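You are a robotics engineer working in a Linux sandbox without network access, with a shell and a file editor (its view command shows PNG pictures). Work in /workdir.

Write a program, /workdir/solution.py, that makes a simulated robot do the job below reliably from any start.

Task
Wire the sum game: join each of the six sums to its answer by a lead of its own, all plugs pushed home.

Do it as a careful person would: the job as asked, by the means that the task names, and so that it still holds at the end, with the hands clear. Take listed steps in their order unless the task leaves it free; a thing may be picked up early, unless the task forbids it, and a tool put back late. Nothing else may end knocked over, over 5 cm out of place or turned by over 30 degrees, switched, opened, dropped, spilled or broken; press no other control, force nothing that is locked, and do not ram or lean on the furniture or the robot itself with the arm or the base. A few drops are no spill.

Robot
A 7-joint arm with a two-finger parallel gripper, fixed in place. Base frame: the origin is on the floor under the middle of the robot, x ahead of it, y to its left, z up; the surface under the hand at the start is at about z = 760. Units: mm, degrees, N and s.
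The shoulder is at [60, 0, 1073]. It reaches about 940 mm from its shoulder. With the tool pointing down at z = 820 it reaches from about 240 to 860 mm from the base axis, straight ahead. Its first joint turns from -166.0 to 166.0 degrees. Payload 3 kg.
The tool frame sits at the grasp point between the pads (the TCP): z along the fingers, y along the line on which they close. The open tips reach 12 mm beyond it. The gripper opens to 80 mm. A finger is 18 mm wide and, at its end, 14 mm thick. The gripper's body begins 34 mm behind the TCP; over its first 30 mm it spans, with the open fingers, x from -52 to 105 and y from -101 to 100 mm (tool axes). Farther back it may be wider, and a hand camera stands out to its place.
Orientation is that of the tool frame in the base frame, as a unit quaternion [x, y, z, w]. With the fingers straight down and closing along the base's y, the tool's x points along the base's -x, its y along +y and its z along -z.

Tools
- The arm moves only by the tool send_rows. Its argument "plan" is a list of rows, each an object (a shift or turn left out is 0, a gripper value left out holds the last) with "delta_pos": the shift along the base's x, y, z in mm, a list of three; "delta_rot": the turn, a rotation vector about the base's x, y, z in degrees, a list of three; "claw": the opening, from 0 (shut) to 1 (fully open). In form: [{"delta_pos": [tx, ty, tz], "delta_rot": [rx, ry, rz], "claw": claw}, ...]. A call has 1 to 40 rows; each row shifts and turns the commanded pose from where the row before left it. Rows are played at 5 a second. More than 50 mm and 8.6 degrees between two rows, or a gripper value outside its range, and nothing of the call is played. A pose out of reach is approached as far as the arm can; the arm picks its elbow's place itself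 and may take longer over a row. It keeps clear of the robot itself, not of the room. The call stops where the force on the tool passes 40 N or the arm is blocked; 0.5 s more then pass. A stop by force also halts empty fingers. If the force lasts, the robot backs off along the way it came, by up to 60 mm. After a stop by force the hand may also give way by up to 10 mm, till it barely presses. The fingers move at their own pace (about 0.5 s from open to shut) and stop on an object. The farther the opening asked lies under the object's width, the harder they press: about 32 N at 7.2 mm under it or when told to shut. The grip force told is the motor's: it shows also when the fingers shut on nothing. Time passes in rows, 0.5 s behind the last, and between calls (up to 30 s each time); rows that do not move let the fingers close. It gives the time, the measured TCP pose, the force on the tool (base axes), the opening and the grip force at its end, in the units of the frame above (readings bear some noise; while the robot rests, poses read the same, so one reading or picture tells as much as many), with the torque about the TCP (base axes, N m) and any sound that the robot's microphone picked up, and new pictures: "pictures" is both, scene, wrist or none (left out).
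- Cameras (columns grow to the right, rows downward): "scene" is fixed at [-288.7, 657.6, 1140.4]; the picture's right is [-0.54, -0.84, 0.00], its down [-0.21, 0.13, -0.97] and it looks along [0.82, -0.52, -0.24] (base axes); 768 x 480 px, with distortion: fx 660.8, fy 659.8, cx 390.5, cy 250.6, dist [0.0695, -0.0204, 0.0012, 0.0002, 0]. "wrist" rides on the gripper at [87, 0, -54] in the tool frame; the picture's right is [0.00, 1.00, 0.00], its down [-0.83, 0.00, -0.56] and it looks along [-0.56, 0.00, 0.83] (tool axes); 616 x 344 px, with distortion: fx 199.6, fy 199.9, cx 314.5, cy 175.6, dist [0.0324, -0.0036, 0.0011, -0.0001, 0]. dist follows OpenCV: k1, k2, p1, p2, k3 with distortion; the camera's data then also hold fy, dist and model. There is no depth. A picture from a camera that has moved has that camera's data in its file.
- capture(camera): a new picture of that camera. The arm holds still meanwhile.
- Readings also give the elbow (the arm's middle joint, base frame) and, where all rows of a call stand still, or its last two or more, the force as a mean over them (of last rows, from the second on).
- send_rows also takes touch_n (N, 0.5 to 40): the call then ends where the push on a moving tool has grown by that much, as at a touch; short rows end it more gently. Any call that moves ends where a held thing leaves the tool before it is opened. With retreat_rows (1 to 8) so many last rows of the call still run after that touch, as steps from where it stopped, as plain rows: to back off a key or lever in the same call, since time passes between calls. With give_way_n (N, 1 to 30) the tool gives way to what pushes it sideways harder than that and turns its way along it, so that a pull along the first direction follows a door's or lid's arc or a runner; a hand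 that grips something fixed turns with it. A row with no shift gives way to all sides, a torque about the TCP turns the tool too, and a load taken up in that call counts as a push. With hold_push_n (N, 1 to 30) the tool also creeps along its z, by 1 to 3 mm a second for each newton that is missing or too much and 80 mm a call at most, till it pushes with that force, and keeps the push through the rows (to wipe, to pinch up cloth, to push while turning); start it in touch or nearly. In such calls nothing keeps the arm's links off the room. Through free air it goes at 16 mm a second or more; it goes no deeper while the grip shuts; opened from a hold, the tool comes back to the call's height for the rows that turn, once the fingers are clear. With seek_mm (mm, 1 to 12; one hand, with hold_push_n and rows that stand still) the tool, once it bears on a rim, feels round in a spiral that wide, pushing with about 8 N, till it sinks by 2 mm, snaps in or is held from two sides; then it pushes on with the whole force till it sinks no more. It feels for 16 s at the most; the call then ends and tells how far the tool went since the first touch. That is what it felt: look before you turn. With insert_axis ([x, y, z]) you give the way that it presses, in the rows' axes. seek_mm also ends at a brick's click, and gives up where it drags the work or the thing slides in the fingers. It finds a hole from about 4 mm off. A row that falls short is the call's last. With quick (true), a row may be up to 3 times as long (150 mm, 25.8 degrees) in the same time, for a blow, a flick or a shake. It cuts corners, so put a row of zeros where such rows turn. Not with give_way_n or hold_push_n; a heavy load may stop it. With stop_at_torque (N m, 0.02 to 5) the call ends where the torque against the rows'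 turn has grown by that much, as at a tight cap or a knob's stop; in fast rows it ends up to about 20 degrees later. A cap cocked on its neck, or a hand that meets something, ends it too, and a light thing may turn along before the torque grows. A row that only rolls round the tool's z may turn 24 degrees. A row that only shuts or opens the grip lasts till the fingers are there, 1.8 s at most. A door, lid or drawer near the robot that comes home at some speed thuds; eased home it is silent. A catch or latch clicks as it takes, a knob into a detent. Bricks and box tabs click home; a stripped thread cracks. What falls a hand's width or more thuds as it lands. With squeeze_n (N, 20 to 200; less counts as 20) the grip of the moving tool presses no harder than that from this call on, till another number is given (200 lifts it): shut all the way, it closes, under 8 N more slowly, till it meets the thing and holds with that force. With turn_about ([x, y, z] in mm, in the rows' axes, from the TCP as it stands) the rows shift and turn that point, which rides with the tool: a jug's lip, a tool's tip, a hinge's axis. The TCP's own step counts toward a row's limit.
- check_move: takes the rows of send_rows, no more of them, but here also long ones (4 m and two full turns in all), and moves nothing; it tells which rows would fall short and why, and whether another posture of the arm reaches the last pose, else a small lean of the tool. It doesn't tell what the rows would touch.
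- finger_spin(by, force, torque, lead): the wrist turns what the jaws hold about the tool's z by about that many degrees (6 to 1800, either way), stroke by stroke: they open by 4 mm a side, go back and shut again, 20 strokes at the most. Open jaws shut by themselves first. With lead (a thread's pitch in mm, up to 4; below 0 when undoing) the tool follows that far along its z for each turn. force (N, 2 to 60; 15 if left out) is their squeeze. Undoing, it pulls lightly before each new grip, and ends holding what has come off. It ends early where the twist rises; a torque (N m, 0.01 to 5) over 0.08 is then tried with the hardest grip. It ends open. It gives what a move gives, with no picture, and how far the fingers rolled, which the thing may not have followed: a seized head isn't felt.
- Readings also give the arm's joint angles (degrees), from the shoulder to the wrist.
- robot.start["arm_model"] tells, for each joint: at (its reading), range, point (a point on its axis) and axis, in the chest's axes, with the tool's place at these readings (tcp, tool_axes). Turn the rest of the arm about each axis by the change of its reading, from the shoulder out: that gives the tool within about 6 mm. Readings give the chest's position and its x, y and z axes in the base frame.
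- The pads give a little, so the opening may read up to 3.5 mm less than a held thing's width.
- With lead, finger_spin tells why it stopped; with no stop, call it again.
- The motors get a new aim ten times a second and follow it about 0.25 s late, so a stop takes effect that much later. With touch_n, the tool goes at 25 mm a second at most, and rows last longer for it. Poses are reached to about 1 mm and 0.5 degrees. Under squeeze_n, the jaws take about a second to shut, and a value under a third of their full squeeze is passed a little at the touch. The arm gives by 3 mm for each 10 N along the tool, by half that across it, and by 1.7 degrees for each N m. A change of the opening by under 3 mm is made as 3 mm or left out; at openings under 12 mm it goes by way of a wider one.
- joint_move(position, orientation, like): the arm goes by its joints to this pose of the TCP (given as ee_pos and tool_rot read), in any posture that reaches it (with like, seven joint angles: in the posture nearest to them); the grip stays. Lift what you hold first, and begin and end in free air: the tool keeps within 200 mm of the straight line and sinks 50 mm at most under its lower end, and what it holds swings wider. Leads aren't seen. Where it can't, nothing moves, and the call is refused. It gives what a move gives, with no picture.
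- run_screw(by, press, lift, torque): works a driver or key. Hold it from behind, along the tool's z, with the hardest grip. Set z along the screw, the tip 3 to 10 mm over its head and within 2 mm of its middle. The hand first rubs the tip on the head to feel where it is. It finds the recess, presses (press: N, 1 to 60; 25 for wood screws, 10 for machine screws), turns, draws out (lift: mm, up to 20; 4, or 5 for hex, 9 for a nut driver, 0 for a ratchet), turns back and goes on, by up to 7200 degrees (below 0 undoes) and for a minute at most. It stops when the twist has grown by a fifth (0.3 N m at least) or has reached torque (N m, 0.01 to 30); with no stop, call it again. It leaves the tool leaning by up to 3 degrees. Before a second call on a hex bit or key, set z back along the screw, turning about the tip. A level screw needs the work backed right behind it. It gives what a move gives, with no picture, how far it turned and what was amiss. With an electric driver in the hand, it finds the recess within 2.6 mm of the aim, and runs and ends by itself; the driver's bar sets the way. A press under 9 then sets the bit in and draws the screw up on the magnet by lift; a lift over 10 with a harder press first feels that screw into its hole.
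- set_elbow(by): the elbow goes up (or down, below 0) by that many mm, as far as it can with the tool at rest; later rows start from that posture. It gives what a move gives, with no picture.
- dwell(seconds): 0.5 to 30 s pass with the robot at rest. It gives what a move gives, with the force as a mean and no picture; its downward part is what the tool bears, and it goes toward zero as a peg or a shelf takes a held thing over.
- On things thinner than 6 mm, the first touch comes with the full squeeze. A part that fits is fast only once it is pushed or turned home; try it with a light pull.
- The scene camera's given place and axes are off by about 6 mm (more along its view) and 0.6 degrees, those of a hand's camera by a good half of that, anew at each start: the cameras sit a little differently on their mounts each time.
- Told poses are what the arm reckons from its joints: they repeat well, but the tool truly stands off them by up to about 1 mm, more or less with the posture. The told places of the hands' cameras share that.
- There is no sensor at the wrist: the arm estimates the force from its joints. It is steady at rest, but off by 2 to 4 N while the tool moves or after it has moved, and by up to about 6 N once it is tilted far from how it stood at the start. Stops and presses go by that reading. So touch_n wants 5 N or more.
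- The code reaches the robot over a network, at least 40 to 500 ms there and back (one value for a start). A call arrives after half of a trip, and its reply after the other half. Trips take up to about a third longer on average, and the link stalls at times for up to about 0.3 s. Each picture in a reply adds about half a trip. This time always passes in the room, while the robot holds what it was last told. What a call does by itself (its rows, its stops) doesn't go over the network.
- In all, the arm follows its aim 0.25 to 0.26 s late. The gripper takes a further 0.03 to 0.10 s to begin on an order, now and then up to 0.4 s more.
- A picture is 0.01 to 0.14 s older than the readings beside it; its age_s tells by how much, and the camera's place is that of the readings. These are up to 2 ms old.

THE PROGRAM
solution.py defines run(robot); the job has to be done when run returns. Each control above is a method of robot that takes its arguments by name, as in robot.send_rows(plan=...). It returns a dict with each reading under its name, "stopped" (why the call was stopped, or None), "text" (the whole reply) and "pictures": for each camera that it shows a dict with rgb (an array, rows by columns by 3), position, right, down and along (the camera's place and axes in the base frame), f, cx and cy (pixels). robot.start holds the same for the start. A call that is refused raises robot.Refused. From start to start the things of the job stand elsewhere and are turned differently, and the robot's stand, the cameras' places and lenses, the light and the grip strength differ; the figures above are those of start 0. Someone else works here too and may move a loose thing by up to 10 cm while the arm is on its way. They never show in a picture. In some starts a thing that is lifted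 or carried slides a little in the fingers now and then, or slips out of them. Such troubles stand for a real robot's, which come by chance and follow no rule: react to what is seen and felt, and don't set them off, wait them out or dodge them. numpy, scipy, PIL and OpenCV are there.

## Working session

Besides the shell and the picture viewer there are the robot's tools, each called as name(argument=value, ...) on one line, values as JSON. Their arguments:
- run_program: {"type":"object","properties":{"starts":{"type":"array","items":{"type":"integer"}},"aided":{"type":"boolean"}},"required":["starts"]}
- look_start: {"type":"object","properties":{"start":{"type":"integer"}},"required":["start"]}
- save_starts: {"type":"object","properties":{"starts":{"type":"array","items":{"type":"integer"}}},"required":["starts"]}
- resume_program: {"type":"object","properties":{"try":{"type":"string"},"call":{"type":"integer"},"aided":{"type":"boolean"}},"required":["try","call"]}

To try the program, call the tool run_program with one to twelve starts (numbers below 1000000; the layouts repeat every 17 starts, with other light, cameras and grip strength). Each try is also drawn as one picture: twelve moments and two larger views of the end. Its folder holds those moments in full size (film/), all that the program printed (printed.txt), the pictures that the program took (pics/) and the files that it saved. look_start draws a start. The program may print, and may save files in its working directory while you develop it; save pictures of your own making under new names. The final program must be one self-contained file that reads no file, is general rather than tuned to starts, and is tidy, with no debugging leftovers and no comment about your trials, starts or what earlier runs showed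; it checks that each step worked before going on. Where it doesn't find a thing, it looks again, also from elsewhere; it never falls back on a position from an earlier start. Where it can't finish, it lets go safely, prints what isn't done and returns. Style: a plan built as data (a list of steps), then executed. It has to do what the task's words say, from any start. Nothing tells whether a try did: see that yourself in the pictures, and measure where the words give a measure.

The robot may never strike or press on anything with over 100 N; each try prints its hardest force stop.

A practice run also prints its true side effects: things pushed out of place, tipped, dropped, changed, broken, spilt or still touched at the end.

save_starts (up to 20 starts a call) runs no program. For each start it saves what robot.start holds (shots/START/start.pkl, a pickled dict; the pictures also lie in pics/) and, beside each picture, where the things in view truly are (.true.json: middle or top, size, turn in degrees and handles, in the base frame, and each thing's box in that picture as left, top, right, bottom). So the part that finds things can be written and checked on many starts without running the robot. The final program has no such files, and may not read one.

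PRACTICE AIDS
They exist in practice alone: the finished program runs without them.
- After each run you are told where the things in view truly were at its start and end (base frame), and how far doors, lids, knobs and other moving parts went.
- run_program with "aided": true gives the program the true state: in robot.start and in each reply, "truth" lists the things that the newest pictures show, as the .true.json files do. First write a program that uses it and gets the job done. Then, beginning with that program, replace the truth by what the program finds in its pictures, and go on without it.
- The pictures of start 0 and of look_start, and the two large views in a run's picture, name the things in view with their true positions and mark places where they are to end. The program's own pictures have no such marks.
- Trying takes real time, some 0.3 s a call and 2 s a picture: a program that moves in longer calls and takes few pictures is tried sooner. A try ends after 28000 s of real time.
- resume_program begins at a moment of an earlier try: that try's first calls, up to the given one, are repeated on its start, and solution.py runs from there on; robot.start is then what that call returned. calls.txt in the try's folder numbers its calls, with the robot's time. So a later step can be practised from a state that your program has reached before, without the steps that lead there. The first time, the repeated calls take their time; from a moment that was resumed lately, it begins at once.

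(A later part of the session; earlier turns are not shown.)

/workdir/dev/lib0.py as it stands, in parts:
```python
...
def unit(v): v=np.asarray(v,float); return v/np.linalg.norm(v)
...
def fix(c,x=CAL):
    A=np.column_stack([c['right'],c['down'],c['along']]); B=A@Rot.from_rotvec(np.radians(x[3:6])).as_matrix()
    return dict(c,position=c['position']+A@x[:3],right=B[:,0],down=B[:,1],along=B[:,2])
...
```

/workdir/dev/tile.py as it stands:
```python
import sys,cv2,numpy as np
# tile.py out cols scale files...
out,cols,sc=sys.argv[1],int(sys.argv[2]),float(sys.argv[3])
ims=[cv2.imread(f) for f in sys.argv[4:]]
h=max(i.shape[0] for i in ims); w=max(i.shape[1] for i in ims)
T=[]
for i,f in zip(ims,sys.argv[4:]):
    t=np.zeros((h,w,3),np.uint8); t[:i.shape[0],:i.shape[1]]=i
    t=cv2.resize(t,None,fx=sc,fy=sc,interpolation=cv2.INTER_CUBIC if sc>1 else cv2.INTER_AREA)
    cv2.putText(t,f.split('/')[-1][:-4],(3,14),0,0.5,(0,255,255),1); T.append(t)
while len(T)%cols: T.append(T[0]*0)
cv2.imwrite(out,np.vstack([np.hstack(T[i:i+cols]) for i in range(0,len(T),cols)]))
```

```bash
cd /workdir; ls; ls dev v runs; cat dev/lib0.py; cat dev/vis.py; cat dev/cal0.py
```

```text
dev
pics
runs
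shots
solution.py
start0
v
dev:
cal0.py
e1.py
e2.py
e3.py
e4.py
e5.py
e6.py
lib0.py
tile.py
vis.py

runs:
002_start0
003_start0
004_start0
005_start0
006_start0
007_start0

v:
a.png
b.png
s0.png
s1.png
s2.png
w0.png
w1.png
w2.png
import numpy as np, cv2, pickle
from scipy.spatial.transform import Rotation as Rot
np.set_printoptions(precision=2, suppress=True, linewidth=150)
UP=np.array([0,0,1.])
def unit(v): v=np.asarray(v,float); return v/np.linalg.norm(v)
def frame(cam_dir, tilt):
    """tool x toward cam_dir (horizontal); tilt>0 lifts the camera side (tool z leans toward cam_dir)"""
    h=unit([cam_dir[0],cam_dir[1],0]); t=np.radians(tilt)
    z=-UP*np.cos(t)+h*np.sin(t); x=h*np.cos(t)+UP*np.sin(t)
    return np.column_stack([x,np.cross(z,x),z])
class Arm:
    def __init__(s,robot):
        s.r=robot; s.last=robot.start; s.n=0; s.log=[]
    @property
    def p(s): return np.array(s.last['ee_pos'],float)
    @property
    def R(s): return Rot.from_quat(s.last['tool_rot']).as_matrix()
    def rows(s,p0,R0,p,R,step=40,turn=8):
        d=np.asarray(p,float)-p0; w=np.degrees(Rot.from_matrix(R@R0.T).as_rotvec())
        n=int(max(1,np.ceil(np.linalg.norm(d)/step),np.ceil(np.linalg.norm(w)/turn)))
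        return [dict(delta_pos=(d/n).tolist(),delta_rot=(w/n).tolist()) for _ in range(n)]
    def send(s,plan,tag='',**k):
        for i in range(0,len(plan),40):
            s.last=s.r.send_rows(plan=plan[i:i+40],**k)
            if s.last['stopped']: break
        L=s.last
        print(tag,'t',L['time_s'],'p',L['ee_pos'],'F',L['contact_force'],'T',L['torque'],'w',L['grip_width'],L['grip_force'],'q',L['joint angles'],'STOP' if L['stopped'] else '',L['stopped'] or '', L.get('sound',''))
        return L
    def go(s,p=None,R=None,claw=None,step=40,tag='',**k):
        p=s.p if p is None else p; R=s.R if R is None else R
        plan=s.rows(s.p,s.R,p,R,step)
        if claw is not None: plan[0]['claw']=claw
        return s.send(plan,tag,**k)
    def grip(s,claw,tag='grip',**k): return s.send([dict(claw=claw),{},{}],tag,**k)
    def pic(s,name,cam='wrist'):
        r=s.r.capture(camera=cam); c=r['pictures'][cam]
        pickle.dump(dict(cam=c,p=s.p,R=s.R,w=s.last['grip_width'],truth=r.get('truth')),open(f'{name}.pkl','wb'))
        cv2.imwrite(f'{name}.png',c['rgb'][:,:,::-1]); return r
import numpy as np, cv2, pickle, json
def project(c,P):
    P=np.asarray(P,float)-np.asarray(c['position'])
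    z=P@np.asarray(c['along']); z=np.where(z>1,z,np.nan)
    x=P@np.asarray(c['right'])/z; y=P@np.asarray(c['down'])/z
    k1,k2,p1,p2,k3=c['dist']; r2=x*x+y*y; g=1+r2*(k1+r2*(k2+r2*k3))
    return np.stack([c['cx']+c['f']*(x*g+2*p1*x*y+p2*(r2+2*x*x)), c['cy']+c['fy']*(y*g+p1*(r2+2*y*y)+2*p2*x*y)],-1)
def ortho(c,o,u,v,w,h,res):
    I,J=np.meshgrid(np.arange(w),np.arange(h))
    P=np.asarray(o)+I[...,None]*res*np.asarray(u)+J[...,None]*res*np.asarray(v)
    m=np.nan_to_num(project(c,P),nan=-99).astype(np.float32)
    return cv2.remap(c['rgb'],m[...,0],m[...,1],cv2.INTER_CUBIC)
def loadcam(path):
    c=json.load(open(path+'.json')); c['rgb']=cv2.imread(path+'.png')[:,:,::-1].copy()
    for k in ('position','right','down','along','dist'): c[k]=np.array(c[k],float)
    return c
CAL=[3.19,-3.87,-2.81,-0.3,0.01,0.42]
def fix(c,x=CAL):
    A=np.column_stack([c['right'],c['down'],c['along']]); B=A@Rot.from_rotvec(np.radians(x[3:6])).as_matrix()
    return dict(c,position=c['position']+A@x[:3],right=B[:,0],down=B[:,1],along=B[:,2])
def discs(c):
    im=ortho(c,[660,390,804.7],[0,-1,0],[-1,0,0],700,340,0.5)
    g=cv2.GaussianBlur(im,(0,0),1).astype(float).max(2)
    bg=cv2.morphologyEx(g,cv2.MORPH_CLOSE,np.ones((51,51)))
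    m=((g<0.65*bg)).astype(np.uint8)
    cs,_=cv2.findContours(m,cv2.RETR_EXTERNAL,cv2.CHAIN_APPROX_NONE)
    L=[]
    for k in cs:
        if len(k)>50:
            (x,y),(a,b),_=cv2.fitEllipse(k)
            if 28<a and b<36 and cv2.contourArea(k)>0.93*np.pi*a*b/4: L.append((660-y/2,390-x/2))
    return np.array(sorted(L,key=lambda t:-t[1]))
def plugstate(a,col,name=None):
    r=a.pic(name) if name else a.r.capture(camera='wrist')
    T=[t for t in r['truth'] if t['name']==col+' plug']
    D=discs(fix(r['pictures']['wrist']))
    if not T: print('   none'); return
    t=min(T,key=lambda t:np.linalg.norm(a.p-t['centre']))
    print('   plug',t['centre'],'tilt',t.get('tilt'),'in tool',a.R.T@(np.array(t['centre'])-a.p), 'disc',D[:2].ravel())
def pick(a,front,pdir,th,back,k,**kw):
    pdir=unit(pdir); R=frame(pdir,th); t=np.radians(th)
    g=np.array(front)-pdir*back; g[2]=769.3+12*np.cos(t)+9*np.sin(t)+0.6
    a.go(g+UP*110,R,claw=0.3); a.go(g+UP*15); a.pic(f'pre{k}')
    a.go(g,R,step=3,tag='down'); a.grip(0,**kw); return g,R
import numpy as np, cv2, pickle, json
def project(c,P):
    P=np.asarray(P,float)-np.asarray(c['position'])
    z=P@np.asarray(c['along']); z=np.where(z>1,z,np.nan)
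    x=P@np.asarray(c['right'])/z; y=P@np.asarray(c['down'])/z
    k1,k2,p1,p2,k3=c['dist']; r2=x*x+y*y; g=1+r2*(k1+r2*(k2+r2*k3))
    return np.stack([c['cx']+c['f']*(x*g+2*p1*x*y+p2*(r2+2*x*x)), c['cy']+c['fy']*(y*g+p1*(r2+2*y*y)+2*p2*x*y)],-1)
def ortho(c,o,u,v,w,h,res):
    I,J=np.meshgrid(np.arange(w),np.arange(h))
    P=np.asarray(o)+I[...,None]*res*np.asarray(u)+J[...,None]*res*np.asarray(v)
    m=np.nan_to_num(project(c,P),nan=-99).astype(np.float32)
    return cv2.remap(c['rgb'],m[...,0],m[...,1],cv2.INTER_CUBIC)
def loadcam(path):
    c=json.load(open(path+'.json')); c['rgb']=cv2.imread(path+'.png')[:,:,::-1].copy()
    for k in ('position','right','down','along','dist'): c[k]=np.array(c[k],float)
    return c
import sys; sys.path.insert(0,'dev')
from vis import *
from scipy.optimize import least_squares
from scipy.spatial.transform import Rotation as Rot
np.set_printoptions(precision=2,suppress=True,linewidth=150)
def discs(c):
    im=ortho(c,[660,390,805],[0,-1,0],[-1,0,0],1400,680,0.25)
    g=cv2.GaussianBlur(im,(0,0),2).astype(float).max(2)
    bg=cv2.morphologyEx(g,cv2.MORPH_CLOSE,np.ones((101,101)))
    m=((g<0.65*bg)).astype(np.uint8)
    cs,_=cv2.findContours(m,cv2.RETR_EXTERNAL,cv2.CHAIN_APPROX_NONE)
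    L=[]
    for k in cs:
        if len(k)>100:
            (x,y),(a,b),_=cv2.fitEllipse(k)
            if 58<a and b<72 and cv2.contourArea(k)>0.95*np.pi*a*b/4: L.append((660-y/4,390-x/4,805))
    return np.array(L)
S0=np.array([[543.5,212+41.14*i] for i in range(-3,4)]+[[587,212+48*(i+.5)] for i in range(-3,3)])
obs=[];cams=[]
for f in [f'runs/002_start0/p{i}' for i in (1,2,3,4)]+[f'runs/003_start0/c{i}' for i in range(5)]+['runs/003_start0/pre0','runs/003_start0/lift0']:
    d=pickle.load(open(f+'.pkl','rb')); c=d['cam']; D=discs(c); cams.append(c)
    print(f,len(D), d['R'].T@(c['position']-d['p']))
    for P in D:
        k=np.argmin(np.linalg.norm(S0-P[:2],axis=1))
        if np.linalg.norm(S0[k]-P[:2])<10: obs.append((len(cams)-1,k,project(c,P)))
def fix(c,x):
    A=np.column_stack([c['right'],c['down'],c['along']]); B=A@Rot.from_rotvec(np.radians(x[3:6])).as_matrix()
    return dict(c,position=c['position']+A@x[:3],right=B[:,0],down=B[:,1],along=B[:,2],f=c['f']*(1+x[6]/100),fy=c['fy']*(1+x[6]/100))
def res(x):
    S=np.column_stack([x[8:].reshape(-1,2),np.full(13,x[7])]); C=[fix(c,x) for c in cams]
    return np.concatenate([project(C[i],S[k])-u for i,k,u in obs]+[x[:3]/30,x[3:6]/3,x[6:7]*FW])
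for FW in (100,0.01):
    r=least_squares(res,np.r_[np.zeros(7),805,S0.ravel()],loss='soft_l1',f_scale=.3)
    print(r.x[:8],np.sqrt(np.mean(r.fun**2))); print(r.x[8:].reshape(-1,2).T)
e=r.fun[:2*len(obs)].reshape(-1,2)
for i in range(len(cams)):
    m=[j for j,o in enumerate(obs) if o[0]==i]
    if m: print(i,e[m].mean(0),e[m].std(0))
c=fix(cams[1],r.x); im=ortho(c,[660,390,804.65],[0,-1,0],[-1,0,0],1400,720,0.25).astype(float)
for nm,prof,o in (('y',im[150:300].mean(0),390),('y',im[450:600].mean(0),390),('x',im[:,280:320].mean(1),660)):
    g=np.linalg.norm(np.gradient(prof,axis=0),axis=1)
    print(nm,[(o-i/4,round(g[i],1)) for i in range(1,len(g)-1) if g[i]>2 and g[i]>=g[i-1] and g[i]>g[i+1] and (i<160 or i>len(g)-160)])
```

View /workdir/start0/pics/000_scene.png

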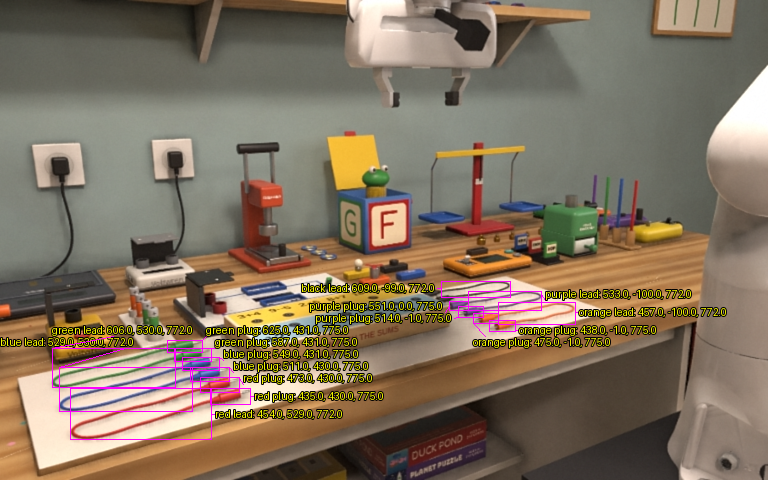

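View /workdir/start0/pics/000_wrist.png

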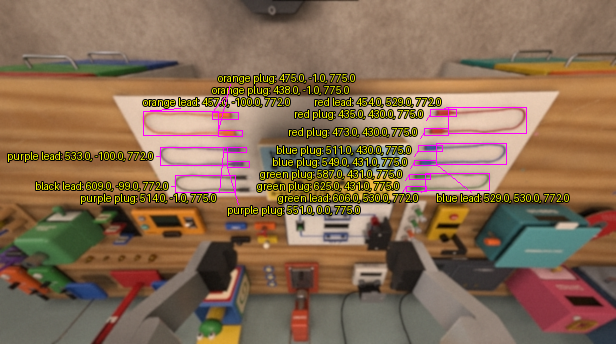

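```bash
cd /workdir; cat dev/e6.py; ls runs/007_start0; python dev/tile.py v/a.png 2 1.3 runs/007_start0/o[0-5].png; cat dev/e5.py; cat dev/e4.py
```

```text
def run(robot):
    a=Arm(robot); a.last=robot.send_rows(plan=[{}])
    R=frame([0,-1],-11); tip=np.array([-2.3,0,36.0]); S=np.array([582.7,333.6,804.7])
    a.go(S+UP*8-R@tip,R,step=10)
    for k,(dx,dy) in enumerate([(-2.5,0),(0,2.5),(0,-2.5)]):
        T=S+[dx,dy,0]-R@tip
        a.go(T+UP*2,R,step=3)
        t0=a.last['time_s']
        L=a.send([{}]*3,'SEEK',hold_push_n=10,seek_mm=4,insert_axis=[0,0,-1]); print('   tip',a.p+a.R@tip-S,L['time_s']-t0, L['text'].split('\n')[-2:]); plugstate(a,'red',f'a{k+1}')
        a.go(a.p+UP*14,R,step=3,tag='pull'); plugstate(a,'red')
    # angle error of 6 degrees
    R2=frame([0,-1],-5); T=S+[0,0,0]-R2@tip
    a.go(T+UP*2,R2,step=3)
    L=a.send([{}]*3,'SEEK6',hold_push_n=22,seek_mm=4,insert_axis=[0,0,-1]); print('   tip',a.p+a.R@tip-S, L['text'].split('\n')[-2:]); plugstate(a,'red','b')
    a.grip(0.3); plugstate(a,'red')
    # press on the shoulder
    R=frame([0,-1],0); P=np.array([S[0],S[1],805+25+12+6])
    a.go(a.p+UP*12,step=4); a.go(P,R,step=4); a.grip(0.11); plugstate(a,'red','c')
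    a.go(P-UP*16,R,step=1,touch_n=30,tag='PRESS'); plugstate(a,'red','d')
    a.grip(0.3); a.go(a.p+UP*80,step=10); plugstate(a,'red')
    R=frame([-1,0],30)
    for i,y in enumerate((560,460,360,215,70,-30,-130)):
        a.go([660,y*0.9,960],R); a.pic(f'o{i}')
    # fine positioning
    R=frame([-1,0],0); a.go([500,215,900],R)
    for d in (0.3,0.3,0.3,0.3,-0.3,-0.3,-0.3,-0.3,1,1,-1,-1,0,0):
        a.send([dict(delta_pos=[d,d,0]),{}],f'fine{d}')
    # is the mat fixed?
    a.go([385,215,790],R,claw=0); a.go([385,215,775],R,step=5); a.pic('m0'); a.go([405,215,775],R,step=1,touch_n=15,tag='mat edge'); a.pic('m1')
    a.go([385,215,790],R); a.go([385,215,900],R)
a1.pkl
a1.png
a2.pkl
a2.png
a3.pkl
a3.png
b.pkl
b.png
c.pkl
c.png
calls.txt
d.pkl
d.png
film
film.png
m0.pkl
m0.png
m1.pkl
m1.png
o0.pkl
o0.png
o1.pkl
o1.png
o2.pkl
o2.png
o3.pkl
o3.png
o4.pkl
o4.png
o5.pkl
o5.png
o6.pkl
o6.png
pics
printed.txt
solution.py
def run(robot):
    a=Arm(robot); a.last=robot.send_rows(plan=[{}])
    R=frame([0,-1],-11); tip=np.array([-2.3,0,36.0]); S=np.array([582.7,333.6,804.7])
    a.go(S+UP*8-R@tip,R,step=10); plugstate(a,'red','a0')
    for k,(dx,dy) in enumerate([(-4,0),(-3,0),(-2,0),(-1,0),(0,0),(1,0),(2,0),(3,0)]):
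        T=S+[dx,dy,0]-R@tip
        a.go(T+UP*3,R,step=3); a.go(T+UP*3,R,step=3)
        a.go(T-UP*5,R,step=0.7,touch_n=6,tag=f'TOUCH {dx},{dy}'); print('   tip',a.p+a.R@tip-S); plugstate(a,'red',f'a{k+1}')
        a.go(T+UP*3,R,step=3)
    T=S+[-0.5,0,0]-R@tip
    a.go(T+UP*3,R,step=3)
    for z in (0,-2,-4,-6,-8,-10,-12,-14,-16,-18):
        a.go(T+UP*z,R,step=1,tag=f'PUSH {z}'); print('   tip',a.p+a.R@tip-S); plugstate(a,'red',f'b{-z}')
        if a.last['contact_force'][2]>30: break
    a.grip(0.3); a.go(a.p+UP*50,step=10); plugstate(a,'red','c'); a.pic('sc','scene')
def run(robot):
    a=Arm(robot)
    g,R=pick(a,[473,419.5,775],[0,-1,0],47,17,0,squeeze_n=20); plugstate(a,'red','held0')
    a.go(g+UP*45,R,step=15); plugstate(a,'red','lift0')
    R=frame([0,-1],0)
    a.go([562,400,840],R,step=15); a.go([562,388,823],R,step=10); plugstate(a,'red','w0')
    for y,z in ((383,823),(380,825.5),(377,828),(374,830),(371,831.5),(368,832.5),(365.5,833)):
        a.go([562,y,z],R,step=1.5); plugstate(a,'red',f'w{int(y)}')
    a.go([562,375,833],R,step=3,squeeze_n=200); plugstate(a,'red','w1'); a.pic('s1','scene')
    a.go([562,375,850],R,step=10)
    a.go([562,330,850],R,step=15); plugstate(a,'red','w2'); a.pic('s2','scene')
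    a.go([562,330,830],R,step=1,touch_n=6,tag='touch'); plugstate(a,'red','w3')
    a.go([562,330,845],R,step=5); plugstate(a,'red','w4')
```

View /workdir/v/a.png

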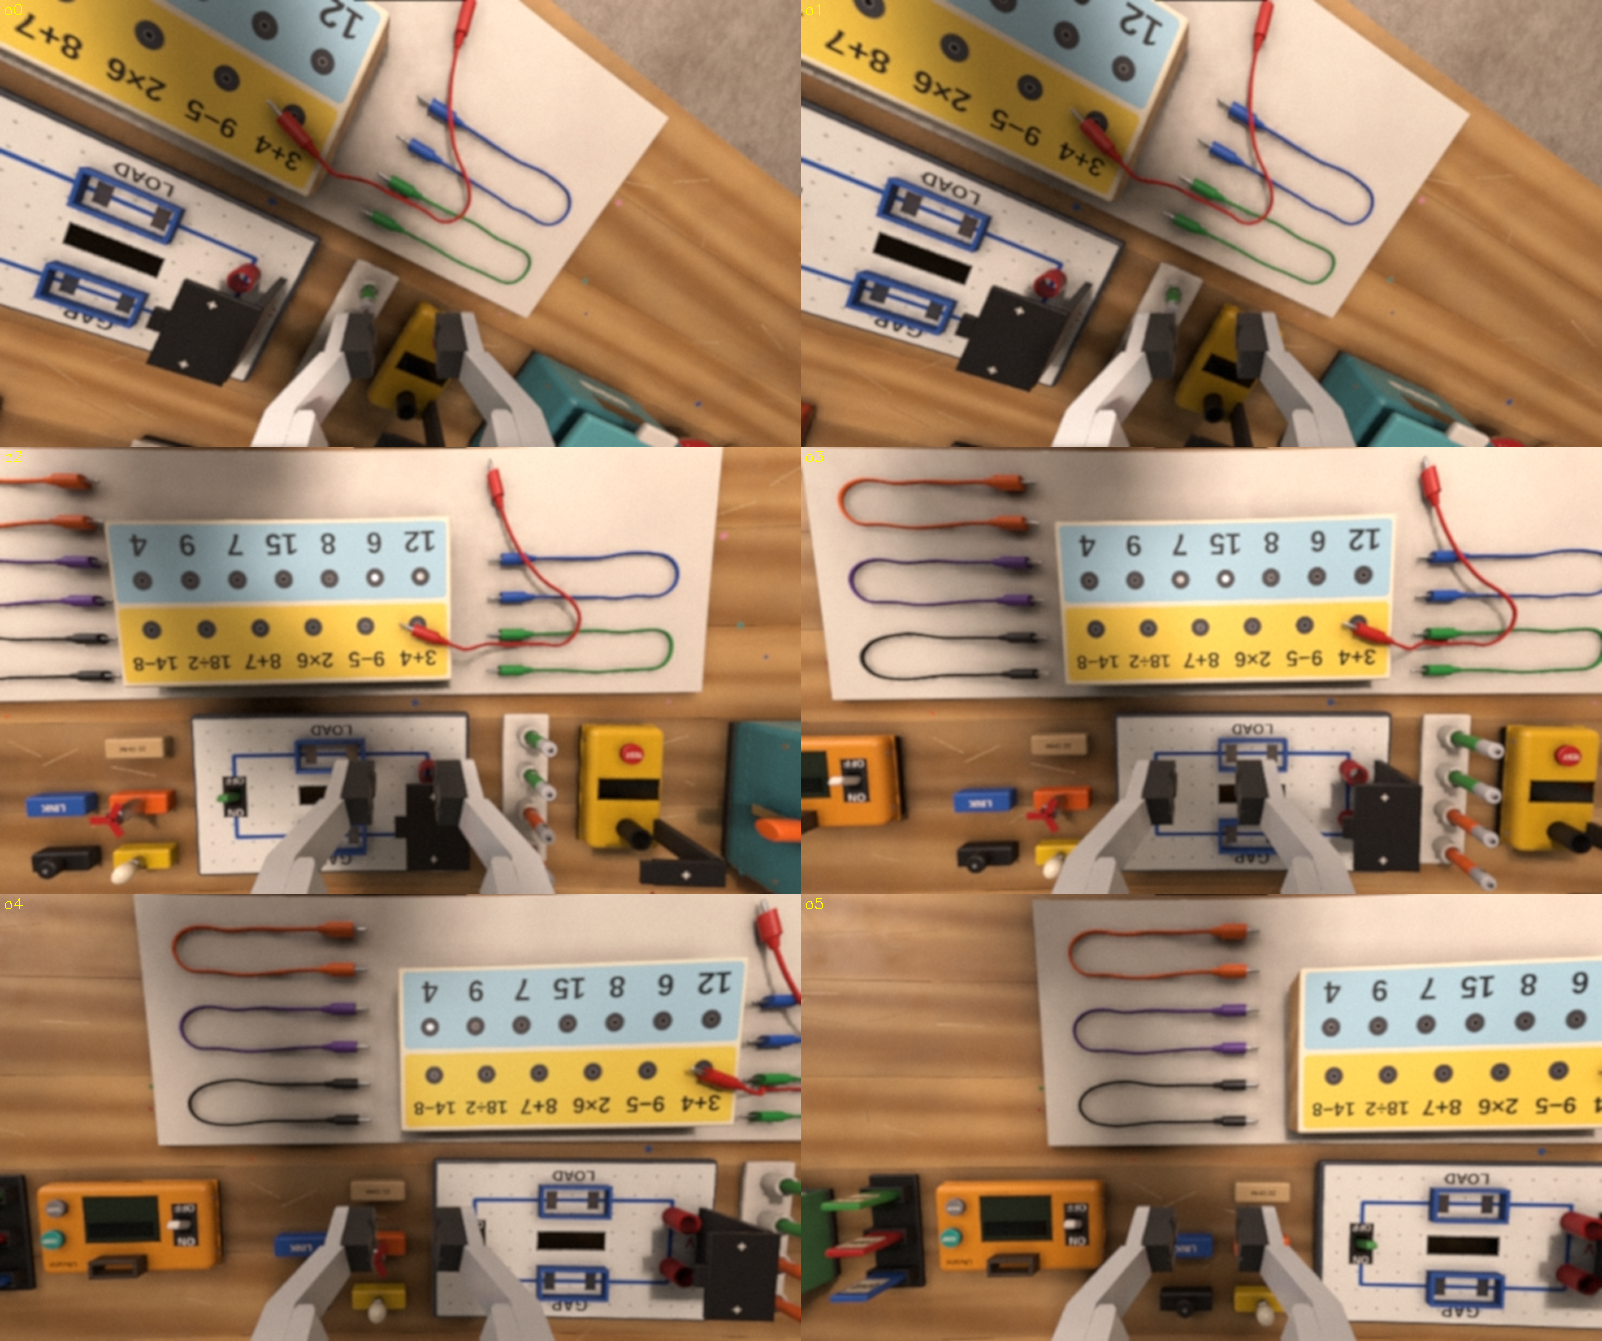

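```bash
cd /workdir; cat > dev/sweep.py <<'E'
import sys; sys.path.insert(0,'dev')
from lib0 import *
import glob
fs=[f'runs/007_start0/o{i}.pkl' for i in range(7)]
cams=[]
for f in fs:
    d=pickle.load(open(f,'rb')); cams.append(fix(d['cam'])); print(f,d['p'],cams[-1]['position'])
def tri(obs):
    A=np.zeros((3,3)); b=np.zeros(3)
    for i,u,v in obs:
        c=cams[i]; K=np.array([[c['f'],0,c['cx']],[0,c['fy'],c['cy']],[0,0,1]])
        x,y=cv2.undistortPoints(np.array([[[u,v]]],float),K,np.array(c['dist']))[0,0]
        r=unit(c['right']*x+c['down']*y+c['along']); M=np.eye(3)-np.outer(r,r); A+=M; b+=M@c['position']
    return np.linalg.solve(A,b)
def px(i,X,Y): return (i,(X-801*(i%2))/1.3,(Y-447*(i//2))/1.3)
print('rack1 top',tri([px(2,548,748),px(3,1492,747)]))
print('rack2 top',tri([px(2,547,793),px(3,1492,795)]))
print('rack3 top',tri([px(2,543,840),px(3,1489,840)]))
print('tester button',tri([px(2,632,752),px(3,1568,754)]))
print('tester corner',tri([px(2,583,728),px(3,1510,730)]))
print('tester corner2',tri([px(2,660,728),px(1,1232,305)]))
print('black top',tri([px(2,434,859),px(3,1384,860),px(4,738,1310)]))
print('black top2',tri([px(3,1385,797),px(4,741,1246)]))
print('red post',tri([px(3,1354,771),px(4,690,1221)]))
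print('orange switch',tri([px(3,848,780),px(4,181,1224),px(5,1070,1224)]))
print('orange corner',tri([px(4,218,1183),px(5,1103,1183)]))
print('blue load',tri([px(3,1222,741),px(4,540,1187),px(5,1432,1190)]))
print('mat corner L back',tri([px(0,527,316),px(2,700,691)]), 'R back',tri([px(3,833,698),px(4,160,1144),px(5,1048,1144)]))
print('mat corner L front',tri([px(0,668,117),px(1,1469,114)]))
print('teal',tri([px(2,728,724),px(0,533,356)]))
print('cards',tri([px(5,865,1197),px(6,0,0)][:1]+[px(4,0,1197)]))
E
python dev/sweep.py; python - <<'E'
import cv2
im=cv2.imread('/workdir/start0/pics/000_scene.png')
import pickle
d=pickle.load(open('/workdir/shots/0/start.pkl','rb'))
im=d['pictures']['scene']['rgb'][:,:,::-1]
cv2.imwrite('/workdir/v/a.png',cv2.resize(im[200:480,0:400],None,fx=3.5,fy=3.5,interpolation=cv2.INTER_CUBIC))
E
```

```text
runs/007_start0/o0.pkl [632.8 446.3 943.1] [ 578.07  408.1  1025.52]
runs/007_start0/o1.pkl [632.5 444.1 944.1] [ 577.7   407.64 1026.36]
runs/007_start0/o2.pkl [659.8 323.7 959.8] [ 608.44  326.01 1051.81]
runs/007_start0/o3.pkl [660.2 194.3 960.6] [ 608.33  195.69 1052.21]
runs/007_start0/o4.pkl [660.2  62.3 960.1] [ 607.62   63.37 1051.72]
runs/007_start0/o5.pkl [659.7 -27.4 958.8] [ 607.53  -25.41 1051.01]
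runs/007_start0/o6.pkl [ 660.2 -116.2  960.9] [ 608.15 -114.48 1052.6 ]
rack1 top [695.91 455.6  809.9 ]
rack2 top [738.36 453.63 813.84]
rack3 top [777.81 446.92 820.27]
tester button [709.29 552.14 786.96]
tester corner [689.41 513.12 771.51]
tester corner2 [644.14 470.71 892.95]
black top [787.57 345.9  833.02]
black top2 [731.85 345.81 832.16]
red post [724.25 336.52 801.16]
orange switch [ 733.65 -173.16  784.68]
orange corner [ 697.39 -147.37  763.96]
blue load [701.59 207.49 774.81]
mat corner L back [650.93 646.24 756.92] R back [ 652.24 -203.45  767.52]
mat corner L front [492.91 516.55 902.3 ]
teal [689.   676.99 761.78]
cards [ 762.85 -606.38  609.95]
```

View /workdir/v/a.png

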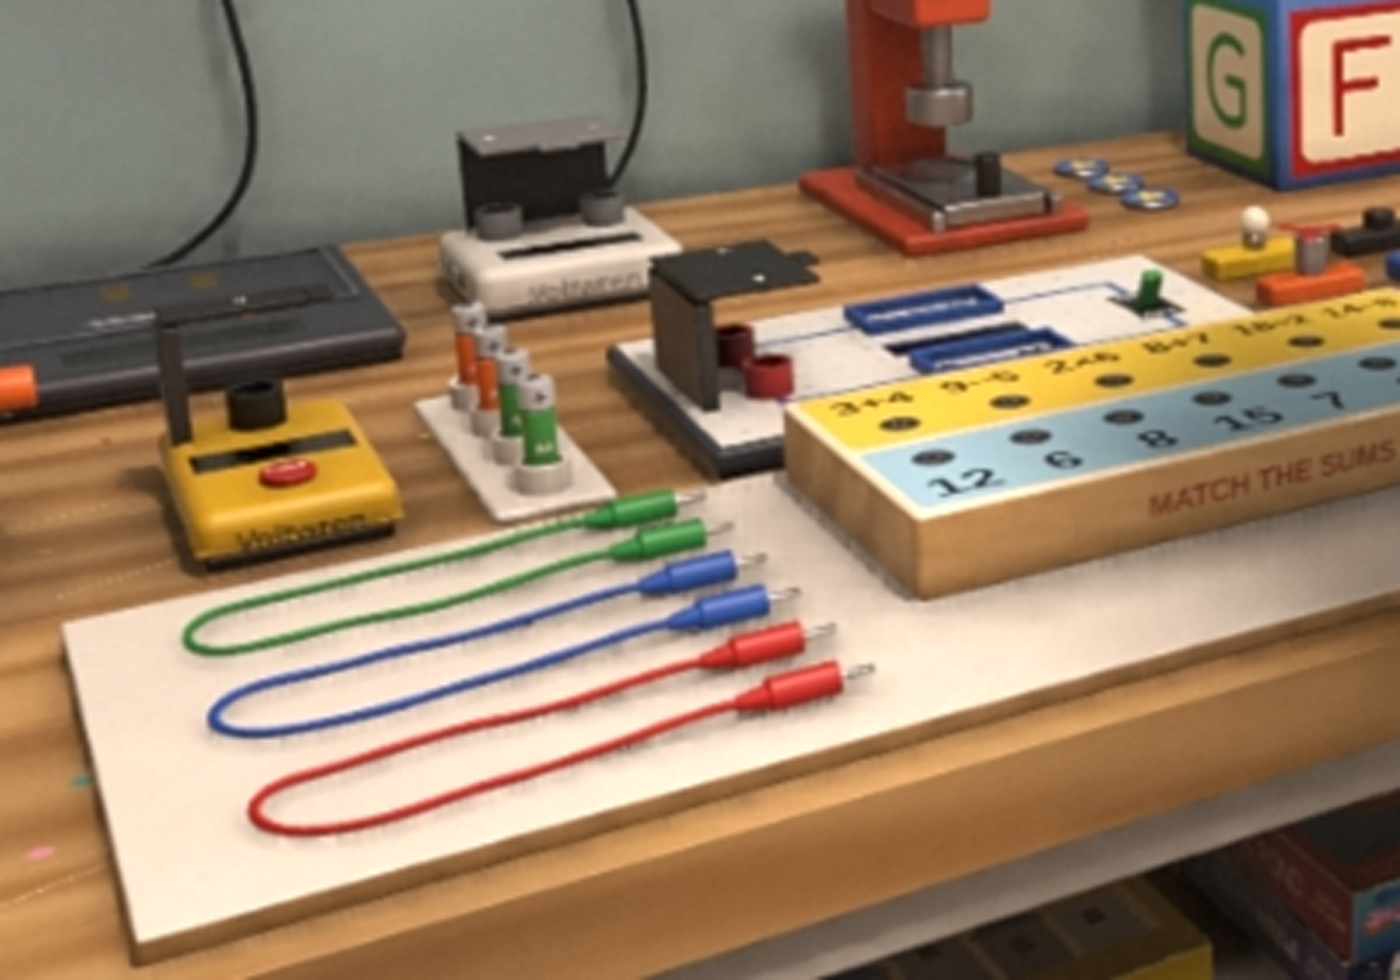

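```bash
cd /workdir; python - <<'E'
import cv2,numpy as np,pickle
fs=['runs/005_start0/held0','runs/005_start0/w0','runs/005_start0/w365','runs/005_start0/w2','runs/006_start0/a5','runs/006_start0/b14']
T=[]
for f in fs:
    im=cv2.imread(f+'.png')[90:344,185:445]
    im=cv2.resize(im,None,fx=2.2,fy=2.2,interpolation=cv2.INTER_CUBIC); cv2.putText(im,f[-10:],(5,20),0,0.6,(0,255,255),2); T.append(im)
cv2.imwrite('v/a.png',np.vstack([np.hstack(T[:3]),np.hstack(T[3:])]))
d=pickle.load(open('runs/005_start0/w2.pkl','rb'))
for t in d['truth']: print(t)
E
```

```text
{'name': 'red lead', 'centre': [556.0, 421.0, 825.0], 'corners': [[459.0, 426.0, 776.0], [563.0, 342.0, 860.0], [604.0, 450.0, 828.0], [585.0, 460.0, 803.0]], 'top_z': 881.0}
{'name': 'red plug', 'centre': [437.0, 421.0, 775.0], 'size': [12.0, 12.0, 49.0], 'yaw': 105.0, 'tilt': 88, 'foot_top_z': [766.0, 784.0]}
{'name': 'red plug', 'centre': [563.0, 338.0, 838.0], 'size': [12.0, 12.0, 49.0], 'yaw': -95.0, 'tilt': 11, 'foot_top_z': [813.0, 864.0]}
{'name': 'blue lead', 'centre': [529.0, 530.0, 772.0], 'corners': [[515.0, 594.0, 771.0], [511.0, 453.0, 775.0], [549.0, 453.0, 775.0], [544.0, 594.0, 771.0]], 'top_z': 775.0}
{'name': 'blue plug', 'centre': [511.0, 430.0, 775.0], 'size': [12.0, 12.0, 49.0], 'yaw': 148.0, 'tilt': 90, 'foot_top_z': [769.0, 781.0]}
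{'name': 'blue plug', 'centre': [549.0, 431.0, 775.0], 'size': [12.0, 12.0, 49.0], 'yaw': 82.0, 'tilt': 90, 'foot_top_z': [769.0, 781.0]}
{'name': 'green lead', 'centre': [606.0, 530.0, 772.0], 'corners': [[590.0, 596.0, 771.0], [587.0, 453.0, 775.0], [625.0, 454.0, 775.0], [619.0, 594.0, 771.0]], 'top_z': 775.0}
{'name': 'green plug', 'centre': [587.0, 431.0, 775.0], 'size': [12.0, 12.0, 49.0], 'yaw': 16.0, 'tilt': 90, 'foot_top_z': [769.0, 781.0]}
{'name': 'green plug', 'centre': [625.0, 431.0, 775.0], 'size': [12.0, 12.0, 49.0], 'yaw': 168.0, 'tilt': 90, 'foot_top_z': [769.0, 781.0]}
{'name': 'orange lead', 'centre': [457.0, -100.0, 772.0], 'corners': [[438.0, -23.0, 775.0], [443.0, -164.0, 771.0], [471.0, -164.0, 771.0], [476.0, -23.0, 775.0]], 'top_z': 775.0}
{'name': 'orange plug', 'centre': [438.0, -1.0, 775.0], 'size': [12.0, 12.0, 49.0], 'yaw': 146.0, 'tilt': 90, 'foot_top_z': [769.0, 781.0]}
{'name': 'orange plug', 'centre': [475.0, -1.0, 775.0], 'size': [12.0, 12.0, 49.0], 'yaw': 13.0, 'tilt': 90, 'foot_top_z': [769.0, 781.0]}
{'name': 'purple lead', 'centre': [533.0, -100.0, 772.0], 'corners': [[514.0, -23.0, 775.0], [519.0, -164.0, 771.0], [547.0, -163.0, 771.0], [552.0, -23.0, 775.0]], 'top_z': 775.0}
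{'name': 'purple plug', 'centre': [514.0, -1.0, 775.0], 'size': [12.0, 12.0, 49.0], 'yaw': 147.0, 'tilt': 90, 'foot_top_z': [769.0, 781.0]}
{'name': 'purple plug', 'centre': [551.0, 0.0, 775.0], 'size': [12.0, 12.0, 49.0], 'yaw': 13.0, 'tilt': 90, 'foot_top_z': [769.0, 781.0]}
{'name': 'black lead', 'centre': [609.0, -99.0, 772.0], 'corners': [[590.0, -23.0, 775.0], [600.0, -163.0, 771.0], [623.0, -162.0, 771.0], [628.0, -23.0, 775.0]], 'top_z': 775.0}
```

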